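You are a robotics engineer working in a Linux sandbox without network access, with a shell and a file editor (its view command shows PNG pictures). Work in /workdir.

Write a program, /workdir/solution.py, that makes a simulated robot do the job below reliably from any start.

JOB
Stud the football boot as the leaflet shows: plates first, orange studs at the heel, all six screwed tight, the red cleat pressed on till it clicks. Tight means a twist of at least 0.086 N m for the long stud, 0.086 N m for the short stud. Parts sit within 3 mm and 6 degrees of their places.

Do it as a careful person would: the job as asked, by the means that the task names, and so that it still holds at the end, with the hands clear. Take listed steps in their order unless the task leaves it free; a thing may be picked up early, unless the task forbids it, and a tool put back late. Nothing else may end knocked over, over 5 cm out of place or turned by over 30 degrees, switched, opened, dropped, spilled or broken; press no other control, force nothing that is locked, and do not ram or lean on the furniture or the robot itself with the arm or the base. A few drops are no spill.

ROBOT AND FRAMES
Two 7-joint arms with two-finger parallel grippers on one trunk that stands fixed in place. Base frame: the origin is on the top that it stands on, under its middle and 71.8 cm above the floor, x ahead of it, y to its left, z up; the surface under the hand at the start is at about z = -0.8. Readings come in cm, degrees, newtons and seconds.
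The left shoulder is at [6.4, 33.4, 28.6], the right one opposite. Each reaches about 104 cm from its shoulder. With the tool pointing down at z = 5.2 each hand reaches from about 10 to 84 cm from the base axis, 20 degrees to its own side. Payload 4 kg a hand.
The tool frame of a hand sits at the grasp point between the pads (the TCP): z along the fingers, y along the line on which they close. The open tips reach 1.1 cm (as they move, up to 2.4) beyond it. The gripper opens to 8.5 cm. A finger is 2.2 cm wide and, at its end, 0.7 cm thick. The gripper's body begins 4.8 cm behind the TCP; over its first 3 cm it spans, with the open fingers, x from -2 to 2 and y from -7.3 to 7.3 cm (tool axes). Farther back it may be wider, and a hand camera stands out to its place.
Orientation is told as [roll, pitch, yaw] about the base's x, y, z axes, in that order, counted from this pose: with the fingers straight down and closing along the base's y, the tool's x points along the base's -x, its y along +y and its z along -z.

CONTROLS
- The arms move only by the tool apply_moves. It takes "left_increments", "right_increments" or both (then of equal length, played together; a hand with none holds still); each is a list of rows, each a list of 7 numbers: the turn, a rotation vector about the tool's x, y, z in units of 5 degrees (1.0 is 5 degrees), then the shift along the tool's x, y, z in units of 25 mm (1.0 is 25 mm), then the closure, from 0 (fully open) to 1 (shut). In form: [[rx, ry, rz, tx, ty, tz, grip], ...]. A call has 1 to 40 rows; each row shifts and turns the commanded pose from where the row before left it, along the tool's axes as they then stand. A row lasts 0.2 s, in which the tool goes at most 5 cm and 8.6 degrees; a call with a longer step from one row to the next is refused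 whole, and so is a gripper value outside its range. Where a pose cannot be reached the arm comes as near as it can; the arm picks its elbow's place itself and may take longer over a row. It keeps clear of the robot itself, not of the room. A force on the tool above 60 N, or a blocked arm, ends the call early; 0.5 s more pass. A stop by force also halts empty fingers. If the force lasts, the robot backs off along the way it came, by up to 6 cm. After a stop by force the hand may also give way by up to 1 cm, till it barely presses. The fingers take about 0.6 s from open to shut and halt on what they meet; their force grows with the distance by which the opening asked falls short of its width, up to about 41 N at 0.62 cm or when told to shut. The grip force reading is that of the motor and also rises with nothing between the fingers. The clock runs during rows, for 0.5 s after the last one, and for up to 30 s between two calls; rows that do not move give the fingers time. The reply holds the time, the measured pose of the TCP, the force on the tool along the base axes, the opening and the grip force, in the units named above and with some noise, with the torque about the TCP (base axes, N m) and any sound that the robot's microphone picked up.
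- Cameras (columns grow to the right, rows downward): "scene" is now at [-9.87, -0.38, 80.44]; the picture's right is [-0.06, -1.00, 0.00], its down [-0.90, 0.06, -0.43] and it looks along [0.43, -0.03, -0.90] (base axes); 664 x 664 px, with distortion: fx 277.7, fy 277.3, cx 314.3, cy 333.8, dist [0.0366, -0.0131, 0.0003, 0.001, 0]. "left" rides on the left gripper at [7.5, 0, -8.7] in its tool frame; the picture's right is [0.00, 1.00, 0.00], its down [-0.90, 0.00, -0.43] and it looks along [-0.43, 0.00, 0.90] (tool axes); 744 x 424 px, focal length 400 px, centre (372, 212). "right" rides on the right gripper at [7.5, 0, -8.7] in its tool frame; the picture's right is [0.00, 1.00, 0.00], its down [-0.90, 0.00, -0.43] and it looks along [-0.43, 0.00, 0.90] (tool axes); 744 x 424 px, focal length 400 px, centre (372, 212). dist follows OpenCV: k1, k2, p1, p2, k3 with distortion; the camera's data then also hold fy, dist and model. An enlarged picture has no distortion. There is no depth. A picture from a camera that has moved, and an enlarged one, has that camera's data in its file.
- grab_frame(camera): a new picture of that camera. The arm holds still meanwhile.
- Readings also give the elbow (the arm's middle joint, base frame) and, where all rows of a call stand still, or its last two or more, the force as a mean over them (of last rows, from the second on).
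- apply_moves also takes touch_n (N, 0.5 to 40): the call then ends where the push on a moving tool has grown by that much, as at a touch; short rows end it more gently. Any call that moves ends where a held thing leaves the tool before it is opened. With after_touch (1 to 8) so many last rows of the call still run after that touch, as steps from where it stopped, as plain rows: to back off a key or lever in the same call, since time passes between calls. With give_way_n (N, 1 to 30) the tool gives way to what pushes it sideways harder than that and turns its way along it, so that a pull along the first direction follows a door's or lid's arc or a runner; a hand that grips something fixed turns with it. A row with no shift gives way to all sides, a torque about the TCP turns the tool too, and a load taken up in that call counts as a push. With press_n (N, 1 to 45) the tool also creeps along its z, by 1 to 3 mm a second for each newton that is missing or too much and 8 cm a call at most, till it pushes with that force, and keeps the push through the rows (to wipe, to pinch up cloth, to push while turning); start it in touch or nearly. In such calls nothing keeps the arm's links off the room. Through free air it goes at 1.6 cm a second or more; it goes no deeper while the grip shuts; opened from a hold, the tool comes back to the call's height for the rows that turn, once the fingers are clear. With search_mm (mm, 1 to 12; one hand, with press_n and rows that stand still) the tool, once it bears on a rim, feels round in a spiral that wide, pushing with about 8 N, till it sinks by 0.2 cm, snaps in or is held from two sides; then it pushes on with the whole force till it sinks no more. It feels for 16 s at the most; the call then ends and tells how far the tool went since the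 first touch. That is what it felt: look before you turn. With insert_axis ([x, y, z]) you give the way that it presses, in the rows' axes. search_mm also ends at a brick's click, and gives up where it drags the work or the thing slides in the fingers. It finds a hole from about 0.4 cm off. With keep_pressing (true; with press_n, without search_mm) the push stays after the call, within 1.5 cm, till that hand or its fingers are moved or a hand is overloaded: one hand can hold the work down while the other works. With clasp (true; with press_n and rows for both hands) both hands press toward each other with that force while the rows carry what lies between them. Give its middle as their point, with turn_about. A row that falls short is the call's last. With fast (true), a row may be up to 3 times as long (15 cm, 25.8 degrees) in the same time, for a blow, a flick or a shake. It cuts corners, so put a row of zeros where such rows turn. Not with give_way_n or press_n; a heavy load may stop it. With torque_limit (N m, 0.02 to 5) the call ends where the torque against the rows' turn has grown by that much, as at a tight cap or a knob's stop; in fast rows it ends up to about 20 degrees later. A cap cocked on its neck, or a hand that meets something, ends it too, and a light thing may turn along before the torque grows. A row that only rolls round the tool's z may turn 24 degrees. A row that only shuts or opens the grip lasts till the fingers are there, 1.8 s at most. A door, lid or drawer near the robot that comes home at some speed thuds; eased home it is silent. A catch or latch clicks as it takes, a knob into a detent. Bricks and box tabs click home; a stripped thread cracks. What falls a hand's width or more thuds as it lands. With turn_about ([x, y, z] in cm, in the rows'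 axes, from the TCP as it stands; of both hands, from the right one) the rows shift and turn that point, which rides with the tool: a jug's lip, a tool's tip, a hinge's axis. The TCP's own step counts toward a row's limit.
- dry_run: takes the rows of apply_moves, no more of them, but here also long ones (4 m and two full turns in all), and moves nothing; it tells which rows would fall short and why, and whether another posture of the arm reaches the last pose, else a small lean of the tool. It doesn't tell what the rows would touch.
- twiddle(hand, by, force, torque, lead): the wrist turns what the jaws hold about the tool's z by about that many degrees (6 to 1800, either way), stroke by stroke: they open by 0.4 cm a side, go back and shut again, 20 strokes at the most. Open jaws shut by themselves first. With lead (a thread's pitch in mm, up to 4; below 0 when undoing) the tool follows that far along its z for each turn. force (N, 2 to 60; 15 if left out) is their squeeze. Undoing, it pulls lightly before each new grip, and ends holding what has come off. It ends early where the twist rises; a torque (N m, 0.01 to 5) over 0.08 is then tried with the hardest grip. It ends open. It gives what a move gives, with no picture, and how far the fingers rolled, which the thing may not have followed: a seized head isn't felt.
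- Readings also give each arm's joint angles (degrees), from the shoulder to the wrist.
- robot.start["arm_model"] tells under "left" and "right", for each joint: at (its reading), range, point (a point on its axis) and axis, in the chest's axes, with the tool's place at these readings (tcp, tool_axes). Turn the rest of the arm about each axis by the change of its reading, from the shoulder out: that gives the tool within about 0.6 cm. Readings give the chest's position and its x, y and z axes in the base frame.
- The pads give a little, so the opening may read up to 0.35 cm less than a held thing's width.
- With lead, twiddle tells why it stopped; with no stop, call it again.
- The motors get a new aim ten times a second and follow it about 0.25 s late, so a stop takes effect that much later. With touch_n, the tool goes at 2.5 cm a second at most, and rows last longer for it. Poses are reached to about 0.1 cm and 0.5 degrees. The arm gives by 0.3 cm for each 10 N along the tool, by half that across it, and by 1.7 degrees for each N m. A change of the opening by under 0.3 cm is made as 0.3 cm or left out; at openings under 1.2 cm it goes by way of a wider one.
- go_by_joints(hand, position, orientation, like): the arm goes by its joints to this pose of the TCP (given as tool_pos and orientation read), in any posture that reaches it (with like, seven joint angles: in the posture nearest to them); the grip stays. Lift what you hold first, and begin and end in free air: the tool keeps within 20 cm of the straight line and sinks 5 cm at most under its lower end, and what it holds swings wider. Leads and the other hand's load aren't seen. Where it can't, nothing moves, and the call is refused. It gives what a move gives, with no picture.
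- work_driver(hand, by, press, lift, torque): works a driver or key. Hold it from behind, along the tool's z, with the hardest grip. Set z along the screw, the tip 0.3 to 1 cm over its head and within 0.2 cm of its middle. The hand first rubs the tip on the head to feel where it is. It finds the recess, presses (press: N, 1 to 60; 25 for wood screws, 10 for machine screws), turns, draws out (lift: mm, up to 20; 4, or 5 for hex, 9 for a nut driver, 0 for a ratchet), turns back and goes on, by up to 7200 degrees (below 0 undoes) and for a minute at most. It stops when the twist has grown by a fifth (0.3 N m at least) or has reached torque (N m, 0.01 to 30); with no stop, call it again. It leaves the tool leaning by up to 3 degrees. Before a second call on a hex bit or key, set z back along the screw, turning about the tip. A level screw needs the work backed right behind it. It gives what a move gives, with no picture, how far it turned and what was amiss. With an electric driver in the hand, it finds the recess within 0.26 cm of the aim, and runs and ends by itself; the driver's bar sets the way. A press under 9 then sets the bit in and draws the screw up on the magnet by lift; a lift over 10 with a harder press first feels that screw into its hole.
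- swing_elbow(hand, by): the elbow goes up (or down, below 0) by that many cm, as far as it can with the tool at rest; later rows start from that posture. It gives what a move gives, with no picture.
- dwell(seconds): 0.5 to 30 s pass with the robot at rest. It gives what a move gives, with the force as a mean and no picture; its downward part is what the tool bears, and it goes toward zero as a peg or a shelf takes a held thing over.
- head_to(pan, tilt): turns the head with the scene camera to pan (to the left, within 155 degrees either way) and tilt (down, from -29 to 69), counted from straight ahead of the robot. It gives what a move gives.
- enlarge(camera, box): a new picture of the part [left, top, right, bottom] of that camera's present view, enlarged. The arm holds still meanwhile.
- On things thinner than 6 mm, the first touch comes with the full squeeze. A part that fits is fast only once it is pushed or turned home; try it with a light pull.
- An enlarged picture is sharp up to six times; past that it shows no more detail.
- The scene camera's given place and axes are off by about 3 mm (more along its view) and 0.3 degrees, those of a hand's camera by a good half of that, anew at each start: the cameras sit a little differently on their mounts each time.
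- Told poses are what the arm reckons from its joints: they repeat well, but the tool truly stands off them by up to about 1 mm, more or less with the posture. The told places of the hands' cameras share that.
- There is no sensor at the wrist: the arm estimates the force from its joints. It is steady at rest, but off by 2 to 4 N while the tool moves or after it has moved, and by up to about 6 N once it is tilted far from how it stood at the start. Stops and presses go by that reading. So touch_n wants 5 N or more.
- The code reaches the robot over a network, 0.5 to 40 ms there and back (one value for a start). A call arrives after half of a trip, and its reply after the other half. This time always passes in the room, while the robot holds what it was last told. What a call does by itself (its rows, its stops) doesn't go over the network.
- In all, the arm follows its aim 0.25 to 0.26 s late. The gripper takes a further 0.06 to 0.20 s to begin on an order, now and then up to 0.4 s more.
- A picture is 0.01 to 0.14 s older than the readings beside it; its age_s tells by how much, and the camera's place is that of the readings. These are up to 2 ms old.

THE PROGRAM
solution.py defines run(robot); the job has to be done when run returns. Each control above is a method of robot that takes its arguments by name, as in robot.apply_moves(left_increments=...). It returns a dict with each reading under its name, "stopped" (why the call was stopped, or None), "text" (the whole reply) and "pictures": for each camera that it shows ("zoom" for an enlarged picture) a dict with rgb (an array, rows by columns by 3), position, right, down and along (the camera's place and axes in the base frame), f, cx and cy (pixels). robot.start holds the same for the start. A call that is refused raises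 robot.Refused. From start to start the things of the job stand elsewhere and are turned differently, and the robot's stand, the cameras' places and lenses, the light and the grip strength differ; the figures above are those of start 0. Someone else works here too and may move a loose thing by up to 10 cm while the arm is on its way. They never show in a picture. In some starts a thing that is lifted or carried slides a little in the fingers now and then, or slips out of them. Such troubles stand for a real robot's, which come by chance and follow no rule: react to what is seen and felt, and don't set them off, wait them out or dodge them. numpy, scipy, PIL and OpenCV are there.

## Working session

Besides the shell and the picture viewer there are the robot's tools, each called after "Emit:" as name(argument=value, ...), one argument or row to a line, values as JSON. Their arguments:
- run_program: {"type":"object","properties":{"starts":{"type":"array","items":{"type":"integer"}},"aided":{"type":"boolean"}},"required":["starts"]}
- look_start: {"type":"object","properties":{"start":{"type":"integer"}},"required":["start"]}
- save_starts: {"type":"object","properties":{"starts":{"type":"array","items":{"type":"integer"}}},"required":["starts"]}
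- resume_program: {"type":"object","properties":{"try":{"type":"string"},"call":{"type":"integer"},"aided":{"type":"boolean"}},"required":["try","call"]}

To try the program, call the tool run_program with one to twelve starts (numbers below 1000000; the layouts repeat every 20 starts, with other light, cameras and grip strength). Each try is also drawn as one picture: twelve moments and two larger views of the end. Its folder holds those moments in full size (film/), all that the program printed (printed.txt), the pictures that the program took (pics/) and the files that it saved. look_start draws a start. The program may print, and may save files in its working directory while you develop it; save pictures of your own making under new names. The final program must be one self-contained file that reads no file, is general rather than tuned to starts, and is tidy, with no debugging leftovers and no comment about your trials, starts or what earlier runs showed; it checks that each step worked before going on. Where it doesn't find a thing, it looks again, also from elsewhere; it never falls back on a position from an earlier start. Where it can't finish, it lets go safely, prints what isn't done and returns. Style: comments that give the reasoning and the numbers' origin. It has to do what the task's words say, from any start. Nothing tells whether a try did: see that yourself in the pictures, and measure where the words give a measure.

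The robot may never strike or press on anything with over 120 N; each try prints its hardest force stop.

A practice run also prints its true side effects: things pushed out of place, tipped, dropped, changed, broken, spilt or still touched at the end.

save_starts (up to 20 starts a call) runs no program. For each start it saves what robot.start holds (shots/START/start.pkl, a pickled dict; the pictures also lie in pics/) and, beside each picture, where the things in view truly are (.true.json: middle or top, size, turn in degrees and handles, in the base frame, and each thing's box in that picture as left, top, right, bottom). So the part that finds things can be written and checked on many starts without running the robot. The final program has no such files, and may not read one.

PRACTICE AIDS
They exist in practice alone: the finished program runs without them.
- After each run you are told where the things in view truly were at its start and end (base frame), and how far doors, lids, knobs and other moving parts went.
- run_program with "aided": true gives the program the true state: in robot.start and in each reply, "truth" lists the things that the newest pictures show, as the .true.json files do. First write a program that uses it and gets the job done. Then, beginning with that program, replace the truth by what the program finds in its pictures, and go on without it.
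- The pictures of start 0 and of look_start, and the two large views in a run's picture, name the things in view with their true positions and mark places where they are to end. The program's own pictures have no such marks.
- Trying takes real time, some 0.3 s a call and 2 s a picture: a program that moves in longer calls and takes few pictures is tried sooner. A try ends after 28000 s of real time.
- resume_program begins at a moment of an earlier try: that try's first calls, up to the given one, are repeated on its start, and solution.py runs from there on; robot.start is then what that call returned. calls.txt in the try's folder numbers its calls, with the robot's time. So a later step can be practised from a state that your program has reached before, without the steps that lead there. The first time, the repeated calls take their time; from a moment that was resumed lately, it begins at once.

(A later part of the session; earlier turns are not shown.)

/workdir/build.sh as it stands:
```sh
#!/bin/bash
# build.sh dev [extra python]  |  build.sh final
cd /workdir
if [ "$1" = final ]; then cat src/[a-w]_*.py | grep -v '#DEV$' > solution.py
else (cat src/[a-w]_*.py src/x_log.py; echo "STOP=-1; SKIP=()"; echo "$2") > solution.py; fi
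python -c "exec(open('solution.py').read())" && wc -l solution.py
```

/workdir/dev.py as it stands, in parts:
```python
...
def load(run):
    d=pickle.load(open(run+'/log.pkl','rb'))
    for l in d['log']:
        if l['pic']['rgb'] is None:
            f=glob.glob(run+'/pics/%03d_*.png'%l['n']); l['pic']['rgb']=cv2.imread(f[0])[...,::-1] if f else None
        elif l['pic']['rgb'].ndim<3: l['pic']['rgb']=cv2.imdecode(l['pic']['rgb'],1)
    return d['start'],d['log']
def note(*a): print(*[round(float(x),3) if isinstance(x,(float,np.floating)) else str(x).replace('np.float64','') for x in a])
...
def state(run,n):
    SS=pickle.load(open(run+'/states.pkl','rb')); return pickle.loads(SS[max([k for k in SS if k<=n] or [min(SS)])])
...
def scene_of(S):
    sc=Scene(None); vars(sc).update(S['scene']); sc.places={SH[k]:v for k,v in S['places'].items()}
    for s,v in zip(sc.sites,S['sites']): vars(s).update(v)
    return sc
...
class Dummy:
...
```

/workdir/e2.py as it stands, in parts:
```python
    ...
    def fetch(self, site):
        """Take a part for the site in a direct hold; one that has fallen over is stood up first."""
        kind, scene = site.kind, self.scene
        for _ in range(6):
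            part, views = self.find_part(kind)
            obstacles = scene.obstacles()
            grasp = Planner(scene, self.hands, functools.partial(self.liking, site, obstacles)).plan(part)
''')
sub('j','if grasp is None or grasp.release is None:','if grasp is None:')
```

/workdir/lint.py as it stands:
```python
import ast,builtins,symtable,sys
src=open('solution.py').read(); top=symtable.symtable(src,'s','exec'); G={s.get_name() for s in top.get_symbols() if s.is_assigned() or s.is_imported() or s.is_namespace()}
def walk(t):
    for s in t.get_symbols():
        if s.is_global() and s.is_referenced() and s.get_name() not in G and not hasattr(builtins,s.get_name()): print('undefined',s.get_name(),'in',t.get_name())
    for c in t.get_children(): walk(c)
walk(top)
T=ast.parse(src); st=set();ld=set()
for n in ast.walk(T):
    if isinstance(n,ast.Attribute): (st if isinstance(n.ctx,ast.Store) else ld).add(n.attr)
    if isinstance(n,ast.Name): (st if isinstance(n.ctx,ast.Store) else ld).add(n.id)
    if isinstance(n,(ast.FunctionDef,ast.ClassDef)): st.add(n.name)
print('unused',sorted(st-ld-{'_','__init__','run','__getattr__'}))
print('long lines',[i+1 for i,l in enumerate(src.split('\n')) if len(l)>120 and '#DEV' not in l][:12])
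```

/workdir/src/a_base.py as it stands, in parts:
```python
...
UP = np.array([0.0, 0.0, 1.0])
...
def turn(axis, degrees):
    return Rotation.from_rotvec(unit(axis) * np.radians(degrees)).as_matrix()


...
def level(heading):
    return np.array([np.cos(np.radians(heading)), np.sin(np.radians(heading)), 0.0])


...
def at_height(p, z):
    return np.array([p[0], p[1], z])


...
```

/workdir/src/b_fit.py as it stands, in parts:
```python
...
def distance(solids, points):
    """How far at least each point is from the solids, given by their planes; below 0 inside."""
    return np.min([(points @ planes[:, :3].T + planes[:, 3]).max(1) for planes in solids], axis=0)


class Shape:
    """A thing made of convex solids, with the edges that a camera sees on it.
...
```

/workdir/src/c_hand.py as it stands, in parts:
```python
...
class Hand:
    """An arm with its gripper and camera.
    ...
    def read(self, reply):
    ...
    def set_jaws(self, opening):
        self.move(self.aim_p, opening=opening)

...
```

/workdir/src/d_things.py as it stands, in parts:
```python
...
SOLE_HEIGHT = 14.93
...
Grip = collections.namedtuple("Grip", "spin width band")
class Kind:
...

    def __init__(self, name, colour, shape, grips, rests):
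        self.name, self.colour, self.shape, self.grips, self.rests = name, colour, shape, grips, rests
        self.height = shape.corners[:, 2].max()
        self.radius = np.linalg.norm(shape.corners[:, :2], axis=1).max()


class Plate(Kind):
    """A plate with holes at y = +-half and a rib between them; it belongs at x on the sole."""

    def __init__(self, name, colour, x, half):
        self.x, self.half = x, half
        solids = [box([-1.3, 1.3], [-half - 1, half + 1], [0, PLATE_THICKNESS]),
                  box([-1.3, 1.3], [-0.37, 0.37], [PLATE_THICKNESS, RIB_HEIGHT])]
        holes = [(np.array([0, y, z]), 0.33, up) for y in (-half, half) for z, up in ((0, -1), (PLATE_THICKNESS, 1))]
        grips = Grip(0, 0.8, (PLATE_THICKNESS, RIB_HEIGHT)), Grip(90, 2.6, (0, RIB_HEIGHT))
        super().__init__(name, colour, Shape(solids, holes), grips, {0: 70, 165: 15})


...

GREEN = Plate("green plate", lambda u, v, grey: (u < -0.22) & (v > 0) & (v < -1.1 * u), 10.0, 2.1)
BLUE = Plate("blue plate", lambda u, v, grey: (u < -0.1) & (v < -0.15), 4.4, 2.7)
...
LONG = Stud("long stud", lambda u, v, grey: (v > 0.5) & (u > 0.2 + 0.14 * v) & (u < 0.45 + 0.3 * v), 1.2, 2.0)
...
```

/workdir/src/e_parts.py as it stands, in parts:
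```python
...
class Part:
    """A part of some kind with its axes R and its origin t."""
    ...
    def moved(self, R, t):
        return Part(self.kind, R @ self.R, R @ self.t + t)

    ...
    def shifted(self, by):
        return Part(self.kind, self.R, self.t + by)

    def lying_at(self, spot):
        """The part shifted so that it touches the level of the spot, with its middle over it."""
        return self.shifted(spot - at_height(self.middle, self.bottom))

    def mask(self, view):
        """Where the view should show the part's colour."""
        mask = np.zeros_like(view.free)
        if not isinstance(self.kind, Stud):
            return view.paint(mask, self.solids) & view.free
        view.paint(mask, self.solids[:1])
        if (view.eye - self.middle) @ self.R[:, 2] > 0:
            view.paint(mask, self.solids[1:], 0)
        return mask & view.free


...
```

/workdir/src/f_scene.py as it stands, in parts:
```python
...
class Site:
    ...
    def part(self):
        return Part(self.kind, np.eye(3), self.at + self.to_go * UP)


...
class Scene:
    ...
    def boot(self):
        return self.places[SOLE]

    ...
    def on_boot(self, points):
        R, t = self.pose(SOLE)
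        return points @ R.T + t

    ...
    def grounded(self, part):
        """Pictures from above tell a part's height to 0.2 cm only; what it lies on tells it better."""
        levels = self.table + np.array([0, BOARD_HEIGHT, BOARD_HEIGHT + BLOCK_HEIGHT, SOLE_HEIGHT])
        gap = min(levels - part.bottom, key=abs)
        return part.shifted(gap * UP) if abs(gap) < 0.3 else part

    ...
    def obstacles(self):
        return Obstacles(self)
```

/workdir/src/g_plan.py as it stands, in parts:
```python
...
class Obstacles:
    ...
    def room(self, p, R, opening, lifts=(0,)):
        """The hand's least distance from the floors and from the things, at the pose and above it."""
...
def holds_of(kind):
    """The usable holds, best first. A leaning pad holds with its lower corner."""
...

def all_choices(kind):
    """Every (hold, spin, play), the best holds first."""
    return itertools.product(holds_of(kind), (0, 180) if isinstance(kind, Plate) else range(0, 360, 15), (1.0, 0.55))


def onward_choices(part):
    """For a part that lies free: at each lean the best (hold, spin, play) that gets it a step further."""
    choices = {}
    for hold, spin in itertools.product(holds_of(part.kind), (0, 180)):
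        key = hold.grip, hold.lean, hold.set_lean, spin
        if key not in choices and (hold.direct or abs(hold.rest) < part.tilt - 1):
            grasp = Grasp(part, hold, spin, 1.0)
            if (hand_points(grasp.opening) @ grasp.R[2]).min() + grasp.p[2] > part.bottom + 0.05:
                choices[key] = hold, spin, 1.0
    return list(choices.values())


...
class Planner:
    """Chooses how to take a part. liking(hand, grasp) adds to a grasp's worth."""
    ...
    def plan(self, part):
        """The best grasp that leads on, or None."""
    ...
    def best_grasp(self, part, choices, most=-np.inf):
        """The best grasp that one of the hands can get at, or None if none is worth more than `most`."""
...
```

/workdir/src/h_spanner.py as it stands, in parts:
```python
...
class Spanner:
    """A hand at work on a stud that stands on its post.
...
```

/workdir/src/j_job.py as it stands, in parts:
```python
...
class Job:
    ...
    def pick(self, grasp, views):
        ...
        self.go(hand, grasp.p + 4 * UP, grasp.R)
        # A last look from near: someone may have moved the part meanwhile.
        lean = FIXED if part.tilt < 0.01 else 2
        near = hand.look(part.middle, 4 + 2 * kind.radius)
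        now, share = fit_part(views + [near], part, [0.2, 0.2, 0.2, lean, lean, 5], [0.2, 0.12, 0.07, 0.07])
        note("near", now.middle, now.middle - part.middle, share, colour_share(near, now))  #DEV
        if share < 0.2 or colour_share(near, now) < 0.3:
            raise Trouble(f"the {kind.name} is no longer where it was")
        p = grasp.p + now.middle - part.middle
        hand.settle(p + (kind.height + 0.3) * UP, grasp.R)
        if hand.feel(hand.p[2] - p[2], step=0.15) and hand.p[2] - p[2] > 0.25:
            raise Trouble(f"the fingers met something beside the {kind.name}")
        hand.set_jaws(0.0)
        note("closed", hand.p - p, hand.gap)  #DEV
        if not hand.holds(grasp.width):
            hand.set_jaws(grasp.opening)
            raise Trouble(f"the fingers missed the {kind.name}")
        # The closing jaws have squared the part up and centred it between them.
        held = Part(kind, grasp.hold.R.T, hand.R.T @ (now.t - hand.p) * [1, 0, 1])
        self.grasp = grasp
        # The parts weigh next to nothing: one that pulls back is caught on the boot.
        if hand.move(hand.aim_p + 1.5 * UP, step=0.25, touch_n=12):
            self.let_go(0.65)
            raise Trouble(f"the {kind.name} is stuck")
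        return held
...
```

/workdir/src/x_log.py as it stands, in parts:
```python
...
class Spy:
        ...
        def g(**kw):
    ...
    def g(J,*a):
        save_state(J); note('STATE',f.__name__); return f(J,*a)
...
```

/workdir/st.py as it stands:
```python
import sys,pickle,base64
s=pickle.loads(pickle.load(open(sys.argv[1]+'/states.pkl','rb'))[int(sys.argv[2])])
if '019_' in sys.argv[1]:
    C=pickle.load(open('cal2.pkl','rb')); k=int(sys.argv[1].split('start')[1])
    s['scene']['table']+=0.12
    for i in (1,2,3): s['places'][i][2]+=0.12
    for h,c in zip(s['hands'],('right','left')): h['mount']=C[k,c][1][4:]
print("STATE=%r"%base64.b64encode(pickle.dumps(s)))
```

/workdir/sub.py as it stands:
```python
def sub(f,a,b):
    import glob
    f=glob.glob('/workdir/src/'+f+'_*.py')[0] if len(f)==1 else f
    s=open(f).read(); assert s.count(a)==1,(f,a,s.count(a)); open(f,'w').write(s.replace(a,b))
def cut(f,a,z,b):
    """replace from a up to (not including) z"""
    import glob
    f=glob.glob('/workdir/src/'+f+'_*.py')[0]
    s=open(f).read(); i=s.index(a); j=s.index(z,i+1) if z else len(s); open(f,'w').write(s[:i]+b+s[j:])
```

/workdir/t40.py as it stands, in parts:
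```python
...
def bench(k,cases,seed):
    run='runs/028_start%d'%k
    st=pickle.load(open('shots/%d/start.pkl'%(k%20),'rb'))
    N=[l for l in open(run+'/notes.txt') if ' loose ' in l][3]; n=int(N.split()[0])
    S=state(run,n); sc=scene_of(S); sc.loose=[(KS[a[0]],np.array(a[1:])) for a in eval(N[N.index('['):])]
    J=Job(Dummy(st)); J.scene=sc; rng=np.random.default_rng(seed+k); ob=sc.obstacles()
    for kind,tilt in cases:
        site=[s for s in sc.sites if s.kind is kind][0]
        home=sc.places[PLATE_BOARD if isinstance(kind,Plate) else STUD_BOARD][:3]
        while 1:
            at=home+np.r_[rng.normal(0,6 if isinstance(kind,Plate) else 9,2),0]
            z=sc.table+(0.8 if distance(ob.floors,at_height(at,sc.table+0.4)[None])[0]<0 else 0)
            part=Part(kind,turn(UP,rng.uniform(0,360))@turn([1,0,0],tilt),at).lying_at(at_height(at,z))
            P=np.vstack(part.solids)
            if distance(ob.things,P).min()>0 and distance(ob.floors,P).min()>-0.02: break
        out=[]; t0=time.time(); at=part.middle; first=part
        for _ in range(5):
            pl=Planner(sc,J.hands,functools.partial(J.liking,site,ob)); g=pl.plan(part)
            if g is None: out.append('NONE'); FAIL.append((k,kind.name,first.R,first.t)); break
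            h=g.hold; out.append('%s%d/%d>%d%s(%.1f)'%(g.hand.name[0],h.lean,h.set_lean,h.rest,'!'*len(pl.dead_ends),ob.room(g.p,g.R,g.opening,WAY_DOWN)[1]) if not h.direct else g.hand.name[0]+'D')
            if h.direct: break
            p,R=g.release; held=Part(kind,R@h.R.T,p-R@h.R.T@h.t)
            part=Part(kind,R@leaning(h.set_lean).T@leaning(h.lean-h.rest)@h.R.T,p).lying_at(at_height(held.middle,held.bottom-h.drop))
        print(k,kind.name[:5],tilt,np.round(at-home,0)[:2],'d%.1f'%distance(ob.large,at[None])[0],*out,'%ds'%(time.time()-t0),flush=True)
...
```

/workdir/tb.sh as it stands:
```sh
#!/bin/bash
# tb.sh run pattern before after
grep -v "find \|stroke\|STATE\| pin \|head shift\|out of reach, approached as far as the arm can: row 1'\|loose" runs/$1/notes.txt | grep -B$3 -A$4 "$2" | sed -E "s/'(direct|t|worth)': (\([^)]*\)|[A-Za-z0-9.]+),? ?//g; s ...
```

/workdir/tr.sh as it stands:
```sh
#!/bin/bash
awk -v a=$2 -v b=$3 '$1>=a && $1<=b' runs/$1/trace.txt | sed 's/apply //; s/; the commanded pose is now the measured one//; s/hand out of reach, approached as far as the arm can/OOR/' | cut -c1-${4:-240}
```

```bash
cd /workdir && python - <<'E'
from sub import *
sub('b','(points @ planes[:, :3].T + planes[:, 3]).max(1) for planes in solids','(planes[:, :3] @ points.T + planes[:, 3:]).max(0) for planes in solids')
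E
C="[(LONG,90),(SHORT,90),(SHORT,115),(SHORT,180),(CLEAT,126),(CLEAT,180),(BLUE,165),(LONG,0),(LONG,90),(SHORT,90)]"; export OMP_NUM_THREADS=1 OPENBLAS_NUM_THREADS=1; (timeout 560 python t40.py 1 "$C" 0 102 104 105 106 > o1.txt 2>&1 &) ; timeout 560 python t40.py 1 "$C" 108 111 112 119; sleep 5; cat o1.txt
```

```text
108 long  90 [ 7. 10.] d4.7 r-80/10>-90(0.8) r50/40>0(1.2) rD 9s
108 short 90 [-2. -0.] d13.6 r-70/-40>0(0.5) rD 3s
108 short 115 [3. 2.] d9.2 r110/20>90(1.1) r50/40>0(0.9) rD 8s
108 short 180 [ 1. -6.] d11.4 r-130/-40>-90(1.2) r50/40>0(1.6) rD 8s
108 red c 126 [-1.  8.] d6.6 r-150/-24>-126(1.4) r80/40>0(1.0) rD 9s
108 red c 180 [ 4. 13.] d2.6 r160/34>126(1.5) r80/40>0(1.0) rD 10s
108 blue  165 [ 1. -1.] d11.3 l-110/-40>0(0.5) lD 1s
108 long  0 [-3. -3.] d15.0 rD 1s
108 long  90 [0. 2.] d11.4 r60/40>0(0.5) rD 3s
108 short 90 [ 0. 13.] d2.3 NONE 6s
111 long  90 [-12.   8.] d7.4 r90/0>90(1.3) l50/40>0(3.2) lD 14s
111 short 90 [ 2. -9.] d10.7 r50/40>0(0.7) rD 3s
111 short 115 [-9.  2.] d11.6 r100/10>90(0.3) r50/40>0(4.1) rD 15s
111 short 180 [-4. -8.] d14.1 r-120/-30>-90(2.2) r-50/-40>0(2.7) rD 9s
111 red c 126 [ -1. -13.] d12.7 r-150/-24>-126(2.5) r-80/-40>0(1.9) rD 9s
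111 red c 180 [-16.   1.] d11.6 r140/14>126(1.9) l-70/-40>0(3.1) lD 6s
111 blue  165 [ 3. 11.] d21.1 l-170/-5>-165(6.2) l-110/-40>0(2.7) lD 2s
111 long  0 [-22.   3.] d9.8 rD 0s
111 long  90 [ 8. -9.] d5.4 r-60/-40>0(0.6) rD 2s
111 short 90 [ 4. -8.] d8.8 r-60/-40>0(0.9) rD 2s
112 long  90 [-20.   9.] d10.6 r110/20>90(1.2) l50/40>0(1.4) lD 7s
112 short 90 [  8. -18.] d3.2 r-90/0>-90(0.7) l50/40>0(1.1) lD 7s
112 short 115 [-13. -17.] d5.7 r-150/-35>-115(2.8) r-70/-40>0(1.3) rD 10s
112 short 180 [ 9. -3.] d4.8 r-130/-40>-90(0.6) r-50/-40>0(1.8) rD 7s
112 red c 126 [ 3. 12.] d2.9 NONE 3s
112 red c 180 [-8. 18.] d1.7 NONE 5s
112 blue  165 [-1. -0.] d12.5 l-160/5>-165(1.7) l-110/-40>0(2.4) lD 5s
112 long  0 [ -6. -29.] d14.2 rD 0s
112 long  90 [8. 4.] d5.7 r-70/-40>0(0.6) rD 4s
112 short 90 [ 1. -3.] d11.4 NONE 5s
119 long  90 [-6.  8.] d5.6 NONE 5s
119 short 90 [-4. 13.] d0.9 NONE 4s
119 short 115 [ 3. -8.] d9.6 r110/20>90(2.0) r50/40>0(0.6) rD 6s
119 short 180 [-12.  10.] d3.7 r-170/-40>-115(0.6) r-110/-20>-90(2.2) r-70/-40>0(1.7) rD 16s
119 red c 126 [-2. -2.] d13.9 r-140/-14>-126(0.7) l-80/-40>0(1.7) rD 8s
119 red c 180 [-11.  -0.] d12.3 r150/24>126(1.3) r80/40>0(0.5) rD 7s
119 blue  165 [ 3. -4.] d9.1 l-110/-40>0(3.9) lD 1s
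119 long  0 [ 4. -2.] d9.2 rD 0s
119 long  90 [-1. -1.] d12.9 r60/40>0(0.4) rD 2s
119 short 90 [-9. -5.] d10.7 r-90/0>-90(0.1) r-60/-40>0(1.7) rD 10s
0 long  90 [3. 7.] d6.8 r60/40>0(0.4) rD 6s
0 short 90 [-12.   8.] d6.8 NONE 6s
0 short 115 [-5.  5.] d9.4 r-140/-25>-115(0.1) r-130/-40>-90(2.6) r60/40>0(1.9) lD 22s
0 short 180 [3. 0.] d10.8 r150/35>115(0.9) r70/40>0(1.6) rD 15s
0 red c 126 [-7. -1.] d14.0 r-80/-40>0(0.6) rD 5s
0 red c 180 [5. 0.] d8.4 r160/34>126(0.7) r80/40>0(1.4) lD 14s
0 blue  165 [-5. -2.] d10.9 l170/5>165(0.7) r-110/-40>0(1.5) rD 9s
0 long  0 [-2. 12.] d2.8 rD 0s
0 long  90 [-24. -17.] d1.5 r-130/-40>-90(1.3) r-50/-40>0(1.1) rD 10s
0 short 90 [-6. -1.] d13.7 r-110/-20>-90(0.9) r50/40>0(3.1) rD 13s
102 long  90 [ 10. -12.] d1.9 r-90/0>-90(0.8) l50/40>0(1.2) lD 9s
102 short 90 [-11.  10.] d7.6 r50/40>0(0.3) lD 7s
102 short 115 [-6. -5.] d11.2 r-150/-35>-115(0.6) r-130/-40>-90(1.9) r50/40>0(0.6) lD 13s
102 short 180 [  8. -14.] d3.4 r150/35>115(0.9) r70/40>0(2.0) lD 9s
102 red c 126 [-5.  7.] d9.1 r120/-6>126(0.2) l-70/-40>0(3.5) lD 7s
102 red c 180 [2. 4.] d9.7 r160/34>126(0.8) r80/40>0(0.7) lD 8s
102 blue  165 [-2. -0.] d12.1 l-180/-15>-165(1.9) r-110/-40>0(2.1) lD 2s
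102 long  0 [-1. -7.] d12.1 rD 1s
102 long  90 [0. 2.] d12.6 r100/10>90(0.6) l-50/-40>0(2.7) lD 8s
102 short 90 [-0.  5.] d9.2 r-90/0>-90(0.9) l60/40>0(2.3) lD 6s
104 long  90 [-1. 11.] d2.9 NONE 4s
104 short 90 [-0. -2.] d12.5 NONE 4s
104 short 115 [1. 7.] d6.6 r-130/-40>-90(1.1) r-50/-40>0(2.6) rD 5s
104 short 180 [-18.  -6.] d2.1 r140/25>115(1.1) r70/40>0(1.8) rD 9s
104 red c 126 [-12.   4.] d11.0 r-160/-34>-126(0.7) r-70/-40>0(0.8) rD 7s
104 red c 180 [1. 8.] d6.1 r160/34>126(2.0) r-70/-40>0(2.4) rD 7s
104 blue  165 [-6.  1.] d11.9 l-110/-40>0(5.9) lD 0s
104 long  0 [-6. -4.] d11.2 rD 1s
104 long  90 [-9. -5.] d8.6 r120/30>90(2.0) r50/40>0(0.8) rD 7s
104 short 90 [-0. -5.] d12.0 r90/0>90(2.0) l50/40>0(5.1) lD 8s
105 long  90 [8. 3.] d5.6 r-60/-40>0(0.9) rD 2s
105 short 90 [  9. -14.] d3.6 r-90/0>-90(1.6) r50/40>0(2.1) rD 6s
105 short 115 [-3. -2.] d14.3 r110/20>90(2.0) r50/40>0(0.6) rD 7s
```

```bash
cd /workdir && cat > e1.py <<'E'
from sub import *
sub('d','''    def __init__(self, name, colour, shape, grips, rests):''','''    spins = range(0, 360, 15)       # the turns about its axis that leave it the same to the jaws

    def __init__(self, name, colour, shape, grips, rests):''')
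sub('d','''it belongs at x on the sole."""

''','''it belongs at x on the sole."""

    spins = 0, 180

''')
sub('d','''GREEN = Plate(''','''class Lump(Kind):
    """A part just as it lies, to be pinched from any side and moved to where there is more room."""

    spins = 0, 180

    def __init__(self, kind, solids):
        shape = Shape(solids)
        band = tuple(shape.corners[:, 2].max() * np.array([0.25, 0.75]))
        grips = [Grip(spin, round(2 * np.abs(shape.corners @ level(spin + 90)).max(), 1), band)
                 for spin in range(0, 180, 15)]
        super().__init__(kind.name, kind.colour, shape, [grip for grip in grips if grip.width < 4], {0: 10})


GREEN = Plate(''')
sub('e','''    def mask(self, view):''','''    def as_lump(self):
        foot = at_height(self.middle, self.bottom)
        return Part(Lump(self.kind, [solid - foot for solid in self.solids]), np.eye(3), foot)

    def mask(self, view):''')
cut('g','def all_choices','def onward_choices','''def all_choices(kind):
    """Every (hold, spin, play), the best holds first."""
    holds = [hold for hold in holds_of(kind) if not (hold.direct and isinstance(kind, Lump))]
    return itertools.product(holds, kind.spins, (1.0, 0.55))


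''')
sub('j','''            grasp = Planner(scene, self.hands, functools.partial(self.liking, site, obstacles)).plan(part)
''','''            planner = Planner(scene, self.hands, functools.partial(self.liking, site, obstacles))
            grasp = planner.plan(part) or planner.plan(part.as_lump())
''')
sub('t40.py','g=pl.plan(part)','g=pl.plan(part) or pl.plan(part.as_lump())')
sub('t40.py',"if h.direct: break","""if h.direct: break
            if isinstance(g.part.kind,Lump):
                p,R=g.release; M=R@g.R.T; part=part.moved(M,p-M@g.p); part=part.shifted(-h.drop*UP); out[-1]='L'+out[-1]; continue""")
sub('t40.py',"        out=[]; t0=","        if ONLY and Planner(sc,J.hands,lambda *a:0).best_grasp(part,all_choices(kind)): continue\n        out=[]; t0=")
sub('t40.py',"FAIL=[]","FAIL=[]; import os; ONLY=os.environ.get('ONLY')")
E
python e1.py
C="[(LONG,90),(SHORT,90),(SHORT,115),(SHORT,180),(CLEAT,126),(CLEAT,180),(BLUE,165),(LONG,0),(LONG,90),(SHORT,90)]*2"; export ONLY=1 OMP_NUM_THREADS=1 OPENBLAS_NUM_THREADS=1; timeout 560 python t40.py 1 "$C" 0 102 104 105 106 > o1.txt 2>&1 & timeout 560 python t40.py 1 "$C" 108 111 112 119; wait; cat o1.txt
```

```text
108 short 90 [ 0. 13.] d2.3 Lr-20/-20>0(0.4) r-70/-40>0(1.4) rD 22s
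108 red c 126 [ 4. -2.] d8.0 Lr0/0>0(0.8) r-80/-40>0(0.8) rD 16s
108 blue  165 [ -2. -10.] d2.8 NONE 0s
112 red c 126 [ 3. 12.] d2.9 Lr-30/-30>0(0.5) r130/4>126(2.1) l-70/-40>0(3.0) lD 18s
112 red c 180 [-8. 18.] d1.7 NONE 9s
112 short 90 [ 1. -3.] d11.4 Lr-20/-20>0(0.6) l-90/0>-90(2.2) l-50/-40>0(3.1) lD 19s
119 long  90 [-6.  8.] d5.6 Lr-30/-30>0(0.6) r-60/-40>0(1.3) rD 12s
119 short 90 [-4. 13.] d0.9 NONE 8s
119 long  90 [-4. 11.] d2.5 NONE 7s
0 short 90 [-12.   8.] d6.8 Lr40/40>0(0.5) l50/40>0(4.8) lD 27s
104 long  90 [-1. 11.] d2.9 NONE 7s
104 short 90 [-0. -2.] d12.5 Lr20/20>0(0.6) r-60/-40>0(2.9) rD 15s
104 short 115 [-4.  9.] d5.7 Ll-20/-20>0(0.8) r100/10>90(0.8) l50/40>0(1.4) lD 23s
106 short 90 [-8. 12.] d1.9 Ll-20/-20>0(0.3) r-90/0>-90(2.1) r50/40>0(2.1) rD 19s
105 long  90 [ 8. -1.] d5.2 r-70/-40>0(0.6) rD 3s
105 short 90 [1. 9.] d5.6 r60/40>0(0.6) rD 4s
106 long  90 [  3. -17.] d11.4 r-50/-40>0(0.5) rD 3s
106 short 90 [ -3. -18.] d17.1 r-90/0>-90(0.1) r50/40>0(2.1) rD 15s
106 short 115 [4. 4.] d8.7 r110/20>90(0.4) r50/40>0(2.7) rD 11s
106 short 180 [-1.  2.] d12.4 r150/35>115(0.7) r-60/-40>0(2.2) rD 12s
106 red c 126 [9. 4.] d5.0 r-150/-24>-126(0.2) r-70/-40>0(2.1) rD 12s
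106 red c 180 [  0. -10.] d13.7 r160/34>126(2.0) r-70/-40>0(2.1) rD 10s
106 blue  165 [-1.  2.] d13.9 l120/60>0(3.2) lD 4s
106 long  0 [ 5. -6.] d9.1 rD 0s
106 long  90 [ 7. 27.] d5.7 l-90/0>-90(0.7) r-50/-40>0(1.6) rD 13s
106 short 90 [0. 6.] d8.4 r90/0>90(0.6) r60/40>0(1.2) rD 12s
```

```bash
cd /workdir && cat > t41.py <<'E'
import sys; A=sys.argv[1:]; __name__='x'
exec(open('t40.py').read())
for k in map(int,A):
    run='runs/028_start%d'%k
    st=pickle.load(open('shots/%d/start.pkl'%(k%20),'rb'))
    N=[l for l in open(run+'/notes.txt') if ' loose ' in l][3]; n=int(N.split()[0])
    S=state(run,n); sc=scene_of(S); sc.loose=[]
    J=Job(Dummy(st)); J.scene=sc; rng=np.random.default_rng(k); ob=sc.obstacles()
    for x,y in ((12.2,0),(12.2,4),(12.2,-4),(13.5,0),(13.5,3),(10,7.2),(10,-7.2),(6,7.2),(6,-7.2),(0,7.2),(0,-7.2),(8,8.5),(8,-8.5),(-10.5,0),(-12,0)):
        at=sc.on_boot(np.array([x,y,-SOLE_HEIGHT]))
        part=Part(LONG,turn(UP,rng.uniform(0,360))@turn([1,0,0],90),at).lying_at(at); out=''
        for WAY_DOWN in ((0,2,4,7,10,14,19),(0,2,4),(0,2)):
            pl=Planner(sc,J.hands,lambda *a:0); lump=part.as_lump()
            g=pl.best_grasp(lump,all_choices(lump.kind))
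            out+=' -' if not g else ' %s%d(%.1f)'%(g.hand.name[0],g.hold.lean,ob.room(g.p,g.R,g.opening,WAY_DOWN)[1])
            if g: break
        print(k,x,y,out,flush=True)
E
export OMP_NUM_THREADS=1 OPENBLAS_NUM_THREADS=1; timeout 560 python t41.py 0 104 > o2.txt 2>&1 & timeout 560 python t41.py 112 119; wait; cat o2.txt
```

```text
112 12.2 0  - - -
112 12.2 4  - r-40(0.1)
112 12.2 -4  - - -
112 13.5 0  - r-40(0.9)
112 13.5 3  r-30(0.3)
112 10 7.2  - - -
112 10 -7.2  - - -
112 6 7.2  r-20(0.1)
112 6 -7.2  - - -
112 0 7.2  l-20(0.6)
112 0 -7.2  - - -
112 8 8.5  r-30(0.5)
112 8 -8.5  r-10(0.1)
112 -10.5 0  - - l-40(0.2)
112 -12 0  l-30(0.1)
119 12.2 0  - r-40(0.2)
119 12.2 4  - r-40(0.2)
119 12.2 -4  - - -
119 13.5 0  - r-40(0.4)
119 13.5 3  - r-30(0.7)
119 10 7.2  - - -
119 10 -7.2  - - -
119 6 7.2  - - -
119 6 -7.2  - - -
119 0 7.2  l-20(0.5)
119 0 -7.2  - - -
119 8 8.5  r-20(0.4)
119 8 -8.5  - - l-30(0.2)
119 -10.5 0  - - l-40(0.2)
119 -12 0  - l-40(0.5)
0 12.2 0  - - -
0 12.2 4  - r-40(0.2)
0 12.2 -4  - - -
0 13.5 0  - r-40(0.5)
0 13.5 3  r-30(0.3)
0 10 7.2  r-20(0.5)
0 10 -7.2  - - -
0 6 7.2  r-20(0.7)
0 6 -7.2  - - -
0 0 7.2  l-20(0.7)
0 0 -7.2  - - -
0 8 8.5  r-20(1.3)
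0 8 -8.5  - - -
0 -10.5 0  - - l-40(0.3)
0 -12 0  - l-40(0.3)
104 12.2 0  - r-40(0.1)
104 12.2 4  - r-40(0.2)
104 12.2 -4  - - -
104 13.5 0  - r-40(0.3)
104 13.5 3  - r-30(0.7)
104 10 7.2  - - -
104 10 -7.2  - - -
104 6 7.2  - - -
104 6 -7.2  - - -
104 0 7.2  l-20(0.5)
104 0 -7.2  - - -
104 8 8.5  r-20(0.5)
104 8 -8.5  l-10(0.2)
104 -10.5 0  - - l-40(0.2)
104 -12 0  - l-40(0.9)
```

```bash
cd /workdir && cat > e1.py <<'E'
from sub import *
sub('j','''        p = grasp.p + now.middle - part.middle
''','''        now = self.scene.grounded(now).shifted((hand.sole - self.scene.boot[2]) * UP)
        p = grasp.p + now.middle - part.middle
''')
sub('j','''        if not hand.holds(grasp.width):
            hand.set_jaws(grasp.opening)
''','''        if isinstance(kind, Lump):
            grasp.width = max(hand.gap, 1.0)
        if not hand.holds(grasp.width):
            hand.set_jaws(grasp.opening)
''')
E
python e1.py; cat x1.py; ./tb.sh 028_start105 "slipped" 6 3; ./tr.sh 028_start105 272 278 | cut -c1-220;  ./tr.sh 028_start0 289 293 | cut -c1-220; ./tr.sh 028_start119 212 216 | cut -c1-220;./tr.sh 028_start119 974 979 | cut -c1-220; ./tr.sh 019_start3 674 680 | cut -c1-220;  ./tr.sh 019_start0 70 74 | cut -c1-220
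```

```text
def _run(robot):
    J=Job(robot); J.prepare(); sites=J.scene.sites[4:]
    for dx,dy in ((0.1,0),(-0.1,0),(0.18,0),(-0.18,0),(0,-0.25),(0.14,0.1),(-0.14,-0.1),(0,0)):
        if not sites: break
        site=sites[0]
        held=J.fetch(site); hand=J.grasp.hand
        p,R,held=J.line_up(site,held); L=turn(UP,heading_of(R[:,0]))
        hand.settle(p+L@[dx,dy,0]+1.0*UP,R); note('TRY',dx,dy,'settled',(hand.p-p)@L)
        t=hand.feel(0.7); note('touch',t,(hand.p-p)@L,hand.force,robot.near(p-2*UP))
        c=hand.is_caught(); note('caught',c,(hand.p-p)@L,robot.near(p-2*UP))
        s=hand.move(hand.aim_p+0.8*UP,step=0.05,touch_n=6); note('pull',bool(s),(hand.p-p)@L,hand.force,robot.near(p-2*UP))
        if s: J.let_go(0.65); site.filled=True; hand.rise(2.5,step=1.0); sites.pop(0)
        J.make_safe()
262 453s [1.71, 2, 0.71, 178, 0.47, 11, 0.34, 167]
262 453s long stud [ 28.21 -27.77 0.74] 0.0 0.93 0.71
262 453s grasp right [ 28.36 -27.67 2.39] [-0.14 -0.1 -0.98] [ 0.8 0.57 -0.17] 15.19 2.7 {lean: -10, } -0.02, 1.44 [ 28.36, -27.67, 2.39], [-0.14, -0.1 , -0.98]
266 461s near [ 28.22 -27.78 0.8 ] [ 0. -0.01 0.05] 0.74 0.82
273 471s closed [-0.02 -0.01 0.01] 1.8
276 475s TEXT [heard: thud, stopped in row 7 right hand: the held thing left the tool; the commanded pose is now the measured one]
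277 479s TROUBLE the long stud slipped out of the fingers
278 480s set down [ 0.91 41.09 21.16] 0.0
290 498s [1.23, 90, 1.23, 85, 1.14, 89, 0.78, 93]
290 498s long stud [ 42.73 -19.34 -0.22] 85.88 0.81 0.58
272 469.9 r 17 {'touch_n': 5} [28.32,-27.69,2.42] [0.0,-10.1,-144.8] F [-1.1,-0.2,3.8] T 0.04 g 2.68 0.0 q [18,33,1,138,7,19,11] long  [28.2,-27.8,0.9] y171.0 t0 
273 471.2 r 2  [28.34,-27.69,2.46] [0.0,-10.1,-144.8] F [-0.7,0.2,4.5] T 0.04 g 1.8 35.6 q [18,33,1,138,7,20,11] long  [28.2,-27.8,0.9] y171.0 t0 
274 473.3 r 8 {'touch_n': 12} [28.38,-27.69,3.91] [0.0,-10.1,-144.8] F [0.0,-2.5,3.4] T -0.08 g 1.8 35.0 q [18,30,1,137,7,23,12] long  [28.2,-27.8,2.3] y171.0 t0 
275 475.2 r 7  [28.37,-27.73,20.59] [0.0,-10.2,-144.8] F [0.6,-1.1,-1.0] T -0.11 g 1.8 35.9 q [16,5,-2,124,4,62,16] long  [28.2,-27.8,19.0] y171.0 t0 
276 477.0 r 14  [35.21,-7.69,20.57] [0.4,-7.7,-168.9] F [-0.3,-1.9,1.3] T -0.01 g 0.0 29.6 q [34,22,-6,100,-1,66,-28] green [28.1,-4.3,14.7] y-100.0 t0 ['heard: thud','stopped in row 7 (right hand): the held thing left t
277 478.9 r 7  [29.3,13.49,20.55] [0.2,-10.0,170.4] F [1.5,-0.5,1.4] T 0.09 g 0.0 28.9 q [56,36,-4,76,-7,72,-66] black [31.1,13.2,14.7] y-100.0 t0 
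278 480.0 r 3  [29.27,13.42,23.55] [0.1,-10.0,170.5] F [0.6,-0.6,1.1] T -0.12 g 0.0 28.7 q [55,34,-4,73,-7,77,-67] black [31.1,13.2,14.7] y-100.0 t0 
289 506.2 r 2  [39.09,-17.07,2.7] [0.0,-0.2,-132.1] F [0.3,1.4,-0.4] T -0.04 g 1.68 40.7 q [26,36,1,121,-1,23,23] long  [39.0,-17.1,1.0] y25.0 t0 
290 508.3 r 8 {'touch_n': 12} [39.1,-17.05,4.19] [0.0,-0.1,-132.1] F [0.3,1.5,-0.7] T -0.06 g 1.68 40.9 q [26,34,1,121,-1,25,23] long  [39.1,-17.1,2.5] y25.0 t0 
291 510.3 r 7  [39.03,-17.06,20.71] [0.0,-0.1,-132.1] F [1.5,1.9,-1.7] T 0.04 g 1.68 40.7 q [26,15,0,109,0,56,22] long  [39.0,-17.1,19.0] y25.0 t0 
292 511.9 r 12  [34.14,-2.88,20.69] [0.4,0.1,-157.4] F [-0.8,1.8,-1.1] T 0.08 g 0.0 33.2 q [49,20,2,102,0,58,-24] blue  [24.3,-2.7,14.7] y-93.0 t0 ['heard: thud','stopped in row 6 (right hand): the held thing left the to
293 513.9 r 7  [22.94,9.32,20.65] [0.2,0.1,177.1] F [0.9,1.3,-1.3] T 0.05 g 0.0 32.7 q [71,25,4,93,-2,62,-69] black [25.0,9.2,14.7] y-93.0 t0 
212 386.4 r 2  [40.34,-16.07,2.94] [0.0,-1.6,3.5] F [0.6,-0.4,0.6] T 0.34 g 2.16 38.8 q [20,37,-10,120,16,23,142] centr [41.0,-16.0,0.7] y-96.0 t148 
213 388.3 r 7 {'touch_n': 12} [40.43,-16.06,4.54] [0.0,-1.6,3.5] F [-0.8,-0.1,-0.6] T -0.04 g 2.16 39.3 q [18,35,-11,119,16,26,142] centr [41.1,-16.0,2.2] y-96.0 t148 
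214 390.3 r 7  [40.37,-16.09,22.06] [0.0,-1.6,3.5] F [-0.2,0.5,-0.4] T 0.11 g 2.07 38.4 q [12,16,-18,106,7,58,150] centr [40.8,-16.0,19.7] y-108.0 t153 
215 391.5 r 18  [39.0,-16.01,21.99] [-6.5,1.1,-15.5] F [1.5,0.7,-0.5] T 0.11 g 0.0 29.5 q [21,18,-12,102,8,66,128] footb [51.5,-17.4,13.0] y-90.0 t0 ['heard: thud','stopped in row 4 (right hand): the held thing left the 
216 395.0 r 15  [35.07,-15.96,22.05] [0.2,-40.0,-100.1] F [1.2,-0.3,1.0] T -0.04 g 0.0 29.0 q [53,33,8,92,17,90,29] green [25.6,-2.9,15.3] y-88.0 t0 
974 2050.1 r 17 {'touch_n': 5} [36.87,-10.43,3.12] [0.0,21.3,60.3] F [-1.0,0.5,-1.2] T 0.26 g 2.77 0.1 q [53,47,18,99,-7,56,-153] long  [36.0,-12.0,1.3] y-30.0 t90 
975 2051.8 r 2  [36.92,-10.42,3.16] [0.0,21.1,60.4] F [-0.9,0.7,1.1] T 0.13 g 1.68 38.4 q [53,47,18,99,-7,56,-153] long  [36.0,-12.0,1.3] y-30.0 t90 
976 2053.9 r 8 {'touch_n': 12} [36.91,-10.44,4.58] [0.0,21.1,60.3] F [0.0,0.8,-2.1] T -0.01 g 1.68 39.1 q [53,46,19,98,-6,58,-153] long  [36.0,-12.1,2.8] y-30.0 t90 
977 2055.9 r 7  [36.86,-10.4,22.07] [0.0,21.2,60.3] F [0.2,0.1,-0.5] T 0.02 g 1.65 38.8 q [56,30,23,88,-2,83,-153] long  [35.9,-12.0,20.2] y-30.0 t90 
978 2064.4 r 40  [34.68,-12.0,21.97] [-3.2,19.6,-8.3] F [-0.9,0.4,-0.4] T 0.01 g 0.0 31.5 q [-7,37,-58,94,16,79,119] green [25.6,-2.8,15.3] y-88.0 t0 ['heard: thud','stopped in row 40 (right hand): the held thing left th
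979 2066.2 swing r 0  [34.66,-11.99,21.97] [-3.3,19.6,-8.4] F [-0.5,0.3,-1.2] T 0.15 g 0.0 31.8 q [11,27,-25,95,0,77,137] green [25.6,-2.8,15.3] y-88.0 t0 ['right hand out of reach,approached as far as the arm can: row 1
674 1250.0 r 10 {'press_n': 9,'search_mm': 3} [22.81,0.85,17.82] [0.4,-20.3,173.7] F [2.5,-4.1,-1.8] g 1.63 40.1 q [40,27,-14,102,-12,63,-53] short [22.3,0.9,16.0] y106.0 t0 ['the right tool went since the first touch: [
675 1251.3 r 4  [22.68,0.96,20.38] [0.5,-20.0,174.6] F [0.5,-1.2,-20.7] g 1.68 38.7 q [40,25,-15,100,-12,67,-54] short [22.2,1.0,18.4] y107.0 t13 
676 1252.2 r 2  [22.67,1.0,20.87] [0.5,-20.1,174.6] F [0.5,-0.3,-23.1] g 1.68 39.3 q [40,24,-15,99,-12,68,-54] short [22.2,1.0,18.9] y107.0 t15 
677 1253.4 r 3  [22.55,1.01,21.02] [0.0,-19.8,178.0] F [3.0,-2.5,-18.7] g 1.68 40.0 q [40,24,-15,99,-11,69,-52] short [22.0,1.0,19.0] y110.0 t17 
678 enlarge right hover short stud
679 1255.1 r 7  [22.49,1.08,29.97] [-0.5,-19.7,178.2] F [1.3,-1.2,-0.5] g 0.0 32.1 q [40,19,-16,89,-12,83,-54] long  [22.5,3.4,15.8] y-73.0 t3 ['stopped in row 4 (right hand): the held thing left the tool']
680 1256.4 r 4  [22.63,0.88,36.05] [0.0,-20.1,177.5] F [0.9,-1.5,-0.9] g 0.0 32.2 q [40,17,-16,80,-12,94,-57] long  [22.9,3.5,15.9] y-75.0 t2 
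70 146.9 l 2  [22.6,27.24,3.77] [-0.1,-20.0,-175.1] F [-0.9,1.3,-1.7] g 2.6 41.3 q [17,33,9,139,-19,30,5] green [22.2,27.2,1.7] y-85.0 t0 
71 149.0 l 8 {'touch_n': 12} [22.64,27.23,5.29] [-0.1,-20.0,-175.1] F [-1.4,0.4,-3.2] g 2.6 40.8 q [18,30,10,138,-17,33,4] green [22.2,27.2,3.2] y-85.0 t0 
72 151.0 l 7  [22.65,27.31,20.66] [-0.1,-20.0,-175.1] F [-0.9,0.9,-1.7] g 2.6 40.7 q [23,5,14,126,-6,68,-10] green [22.2,27.3,18.6] y-85.0 t0 
73 152.1 l 13  [27.57,19.05,20.65] [-1.9,-18.7,-176.8] F [-1.0,0.1,-1.7] g 0.0 32.5 q [31,14,8,115,-9,70,-21] black [27.9,19.7,1.7] y-85.0 t0 ['heard: thud','stopped in row 4 (left hand): the held thing left the tool']
74 154.7 l 10  [24.42,-8.34,20.59] [-0.2,-19.8,176.7] F [-0.2,1.3,-2.3] g 0.0 33.2 q [54,33,-2,84,-15,76,-47] footb [24.5,0.4,7.2] y-93.0 t0 
```

```bash
cd /workdir && cat > x4.py <<'E'
DROPPED=set(); ARM=[False]; RNG=[None]
_line_up=Job.line_up
def line_up(J,site,held):
    if RNG[0] is None: RNG[0]=np.random.default_rng(int(abs(J.scene.boot[0])*1000))
    if site not in DROPPED: DROPPED.add(site); ARM[0]=True
    return _line_up(J,site,held)
Job.line_up=line_up
_play=Hand.play
def play(h,poses,**o):
    if NOW[1]>3300: raise RuntimeError('time')
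    if ARM[0] and np.linalg.norm((poses[-1][0]-poses[0][0])[:2])>3:
        ARM[0]=False; k=int(RNG[0].integers(0,max(min(6,len(poses)-4),1))); note('DROP',k,len(poses),poses[k][0])
        s=_play(h,[(p,R,op if i<k else h.gap+0.4) for i,(p,R,op) in enumerate(poses[:k+7])]); h.set_jaws(0.0)
        return 'the held thing left the tool'
    return _play(h,poses,**o)
Hand.play=play
Spanner.tighten=lambda s:None
_cs=Job.check_seat
Job.check_seat=lambda J,h,s: None if s.plate else _cs(J,h,s)
_cf=Job.confirm
Job.confirm=lambda J,h,s: None if s.fast else _cf(J,h,s)
E
./build.sh dev "$(cat x4.py)"; python lint.py
```

```text
2162 solution.py
unused []
long lines [1248, 2082, 2085, 2088, 2099, 2103, 2105, 2115]
```

```bash
cd /workdir && ./build.sh dev "$(python st.py runs/028_start119 192); STOP=3"
```

```text
2142 solution.py
```

Emit:
resume_program(
  try="028_start119",
  call=192,
  aided=true,
)

```text
start 119: the program ran to its end; ended at 627 s after 162 calls; force stops 0; side effects: none; picture: runs/029_start119/film.png
truly, at the start (base frame, cm): football boot middle [25.3, 6.0, 7.8], turned -88.0 degrees; black stud plate middle [29.1, 25.1, 2.3], turned -94.0 degrees; blue stud plate middle [34.6, 32.8, 2.3], turned -94.0 degrees; green stud plate middle [24.6, 33.4, 2.3], turned -94.0 degrees; long stud middle [21.2, -28.6, 0.5], turned 16.0 degrees; long stud middle [39.8, -10.5, 0.5], turned 99.0 degrees; short stud middle [22.8, -23.5, 1.3], turned 121.0 degrees; short stud middle [36.8, -30.0, 0.5], turned 66.0 degrees; short stud middle [26.6, -12.0, 1.3], turned -9.0 degrees; short stud middle [31.4, -22.1, 1.3], turned 51.0 degrees; centre cleat middle [41.0, -16.0, 0.7], turned -96.0 degrees; football boot leaflet middle [51.5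, -17.4, 13.0], turned -90.0 degrees; sticker middle [36.4, 9.5, -0.3], turned -80.0 degrees; boot stud board middle [28.7, -18.0, 0.1], turned -90.0 degrees; right insole middle [62.1, 20.7, 0.3], turned 6.0 degrees; left insole middle [61.7, 21.7, -0.1], turned 8.0 degrees
truly, at the end (base frame, cm): football boot middle [25.3, 5.9, 7.8], turned -88.0 degrees; black stud plate middle [25.0, 14.7, 15.3], turned -89.0 degrees; blue stud plate middle [25.3, 2.8, 15.3], turned -89.0 degrees; green stud plate middle [25.6, -2.9, 15.3], turned -88.0 degrees; long stud middle [21.2, -28.6, 0.5], turned 16.0 degrees; long stud middle [39.8, -10.5, 0.5], turned 99.0 degrees; short stud middle [22.8, -23.5, 1.3], turned 121.0 degrees; short stud middle [36.8, -30.0, 0.5], turned 66.0 degrees; short stud middle [26.6, -12.0, 1.3], turned -9.0 degrees; short stud middle [31.4, -22.1, 1.3], turned 51.0 degrees; centre cleat middle [25.3, 7.1, 15.5], turned -21.0 degrees; lamp head middle [68.0, 49.0, 34.1], turned to 0.1 degrees (shut 0.0, open 30.0); nail brush middle [40.2, 63.0, 1.4], turned -90.0 degrees; sponge middle [31.9, 62.5, 1.3]; bar of soap middle [21.1, 61.7, 2.1], turned -96.0 degrees; lamp switch middle [73.0, 51.1, 41.4], turned to 60.0 degrees (shut 0.0, open 60.0)
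truly, parts that move: lamp head turns from 0 (shut) to 30 (open) degrees: 0.1 at the start, 0.1 to 0.1 on the way, 0.1 at the end; lamp switch turns from 0 (shut) to 60 (open) degrees: 60 at the start, 60 to 60 on the way, 60 at the end; right desk drawer slides from 0 (shut) to 260 (open) mm: 0 at the start, 0 to 0 on the way, 0 at the end; left desk drawer slides from 0 (shut) to 260 (open) mm: 0 at the start, 0 to 0 on the way, 0 at the end
Trouble: the red cleat is no longer where it was
clock 626.6 real 364 cpu 24
```

```bash
cd /workdir && ./tb.sh 029_start119 "SITE" 0 70 170
```

```text
0 0s SITE red cleat
203 358s [1.85, 148, 1.39, 32, 0.93, 9, 0.85, 174]
203 358s red cleat [ 41. -16.12 0.43] 147.88 0.92 0.89
203 358s grasp right [ 40.72 -16.14 3.19] [ 0.04 0. -1. ] [-1. -0.08 -0.04] -1.14 3.2 {lean: -150, rest: -126.0, set_lean: -24.0, drop: 0, } 0.53, 0.74 [ 34.69, -16.21, 3
207 371s near [ 41.03 -16.09 0.5 ] [ 0.03 0.03 -0.22] 0.81 0.97
214 380s closed [ 0. -0.03 0. ] 2.16
217 383s TEXT [stopped in row 12 right hand: the held thing left the tool; the commanded pose is now the measured one]
219 393s set down [ 0.02 -0.08 1.45] 0.0
232 412s [1.81, 179, 1.55, 171, 1.44, 2, 1.44, 2]
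232 412s red cleat [ 36.65 -15.91 1.1 ] 178.78 0.95 0.89
232 412s grasp right [ 36.81 -15.17 3.75] [-0.07 -0.34 -0.94] [ 0.14 0.92 -0.35] -0.18 3.2 {lean: 160, rest: 126.0, set_lean: 34.0, drop: 0, } 0.58, 2.02 [ 34.99, -16.51,
236 422s near [ 36.65 -15.91 1.1 ] [-0. -0. -0.26] 0.03 0.0
236 422s TROUBLE the red cleat is no longer where it was
247 439s [1.75, 178, 1.74, 177, 1.44, 3, 1.44, 2]
247 439s red cleat [ 30.03 -19.58 1.14] 178.4 0.96 0.87
247 439s grasp right [ 29.87 -18.86 3.76] [ 0.08 -0.33 -0.94] [ 0.3 -0.89 0.34] -1.58 3.2 {lean: -160, rest: -126.0, set_lean: -34.0, drop: 0, } 0.57, 1.03 [ 30.48, -30.5
251 453s near [ 30.03 -19.59 1.13] [ 0. -0.01 -0.23] 0.88 0.88
258 463s closed [ 0.03 -0. -0.04] 2.21
263 477s set down [ 0.01 0.06 -0.08] 2.13
275 494s [1.87, 123, 0.94, 56, 0.84, 36, 0.82, 153]
275 494s red cleat [ 30.73 -31.93 0.5 ] 123.07 0.92 0.96
275 494s grasp right [ 30.93 -33.32 2.19] [-0.11 0.79 -0.6 ] [-0.08 0.6 0.8 ] 6.3 3.2 {lean: -70, rest: -0.0, set_lean: -40.0, drop: 0, } 0.21, 2.41 [ 34.93, -16.49, 3.12
279 504s near [ 30.81 -31.86 0.74] [0.07 0.07 0.04] 0.44 0.95
286 514s closed [-0.05 0.03 -0.03] 2.16
292 528s set down [ 0.06 -0.03 -0.05] 2.16
305 548s [1.9, 1, 1.89, 1, 1.55, 178, 1.55, 178]
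305 548s red cleat [ 34.65 -17.47 1.12] 0.0 0.85 0.94
305 548s grasp right [ 34.65 -17.47 3.1 ] [-0. -0. -1.] [ 0.88 0.48 -0. ] 19.82 3.2 {lean: 0, rest: 0, set_lean: 0, } 0.09, 1.98 [ 34.65, -17.47, 3.1 ], [-0., -0., -1.]
309 554s near [ 34.64 -17.47 1.13] [-0.01 0.01 -0.22] 0.76 0.93
316 564s closed [-0.04 -0. -0.02] 2.16
320 570s in hand [ 0.02 0.01 -0. ] [25.35 7.07 19.32] 0.8 2.16 centr [25.4, 7.1, 19.3] y-21.0 t0
325 575s settled [-0.04 -0.02 0.78]
326 578s touch [-0.04 0. 0.1 ] centr [25.3, 7.1, 15.7] y-21.0 t0
328 580s straight 0.8 0.83
328 580s down [-0.04 -0.02 0.12] centr [25.3, 7.1, 15.7] y-21.0 t0
334 587s is on [-0.02 -0.02 -0. ] 0.91 0.91 centr [25.3, 7.1, 15.6] y-21.0 t0
341 598s TEXT [heard: snap]
351 618s height -0.07
```

```bash
cd /workdir && python - <<'E'
from sub import *
sub('f','if abs(gap) < 0.3 else part','if abs(gap) < 0.4 else part')
sub('f',"height to 0.2 cm only","height to 0.3 cm only")
E
./build.sh dev "$(cat x4.py)"; rm -rf old/src_030; cp -r src old/src_030; df -h /workdir | tail -1; du -sh runs
```

```text
2162 solution.py
/dev/vda        252G  5.5G   76G   7% /
3.8G	runs
```

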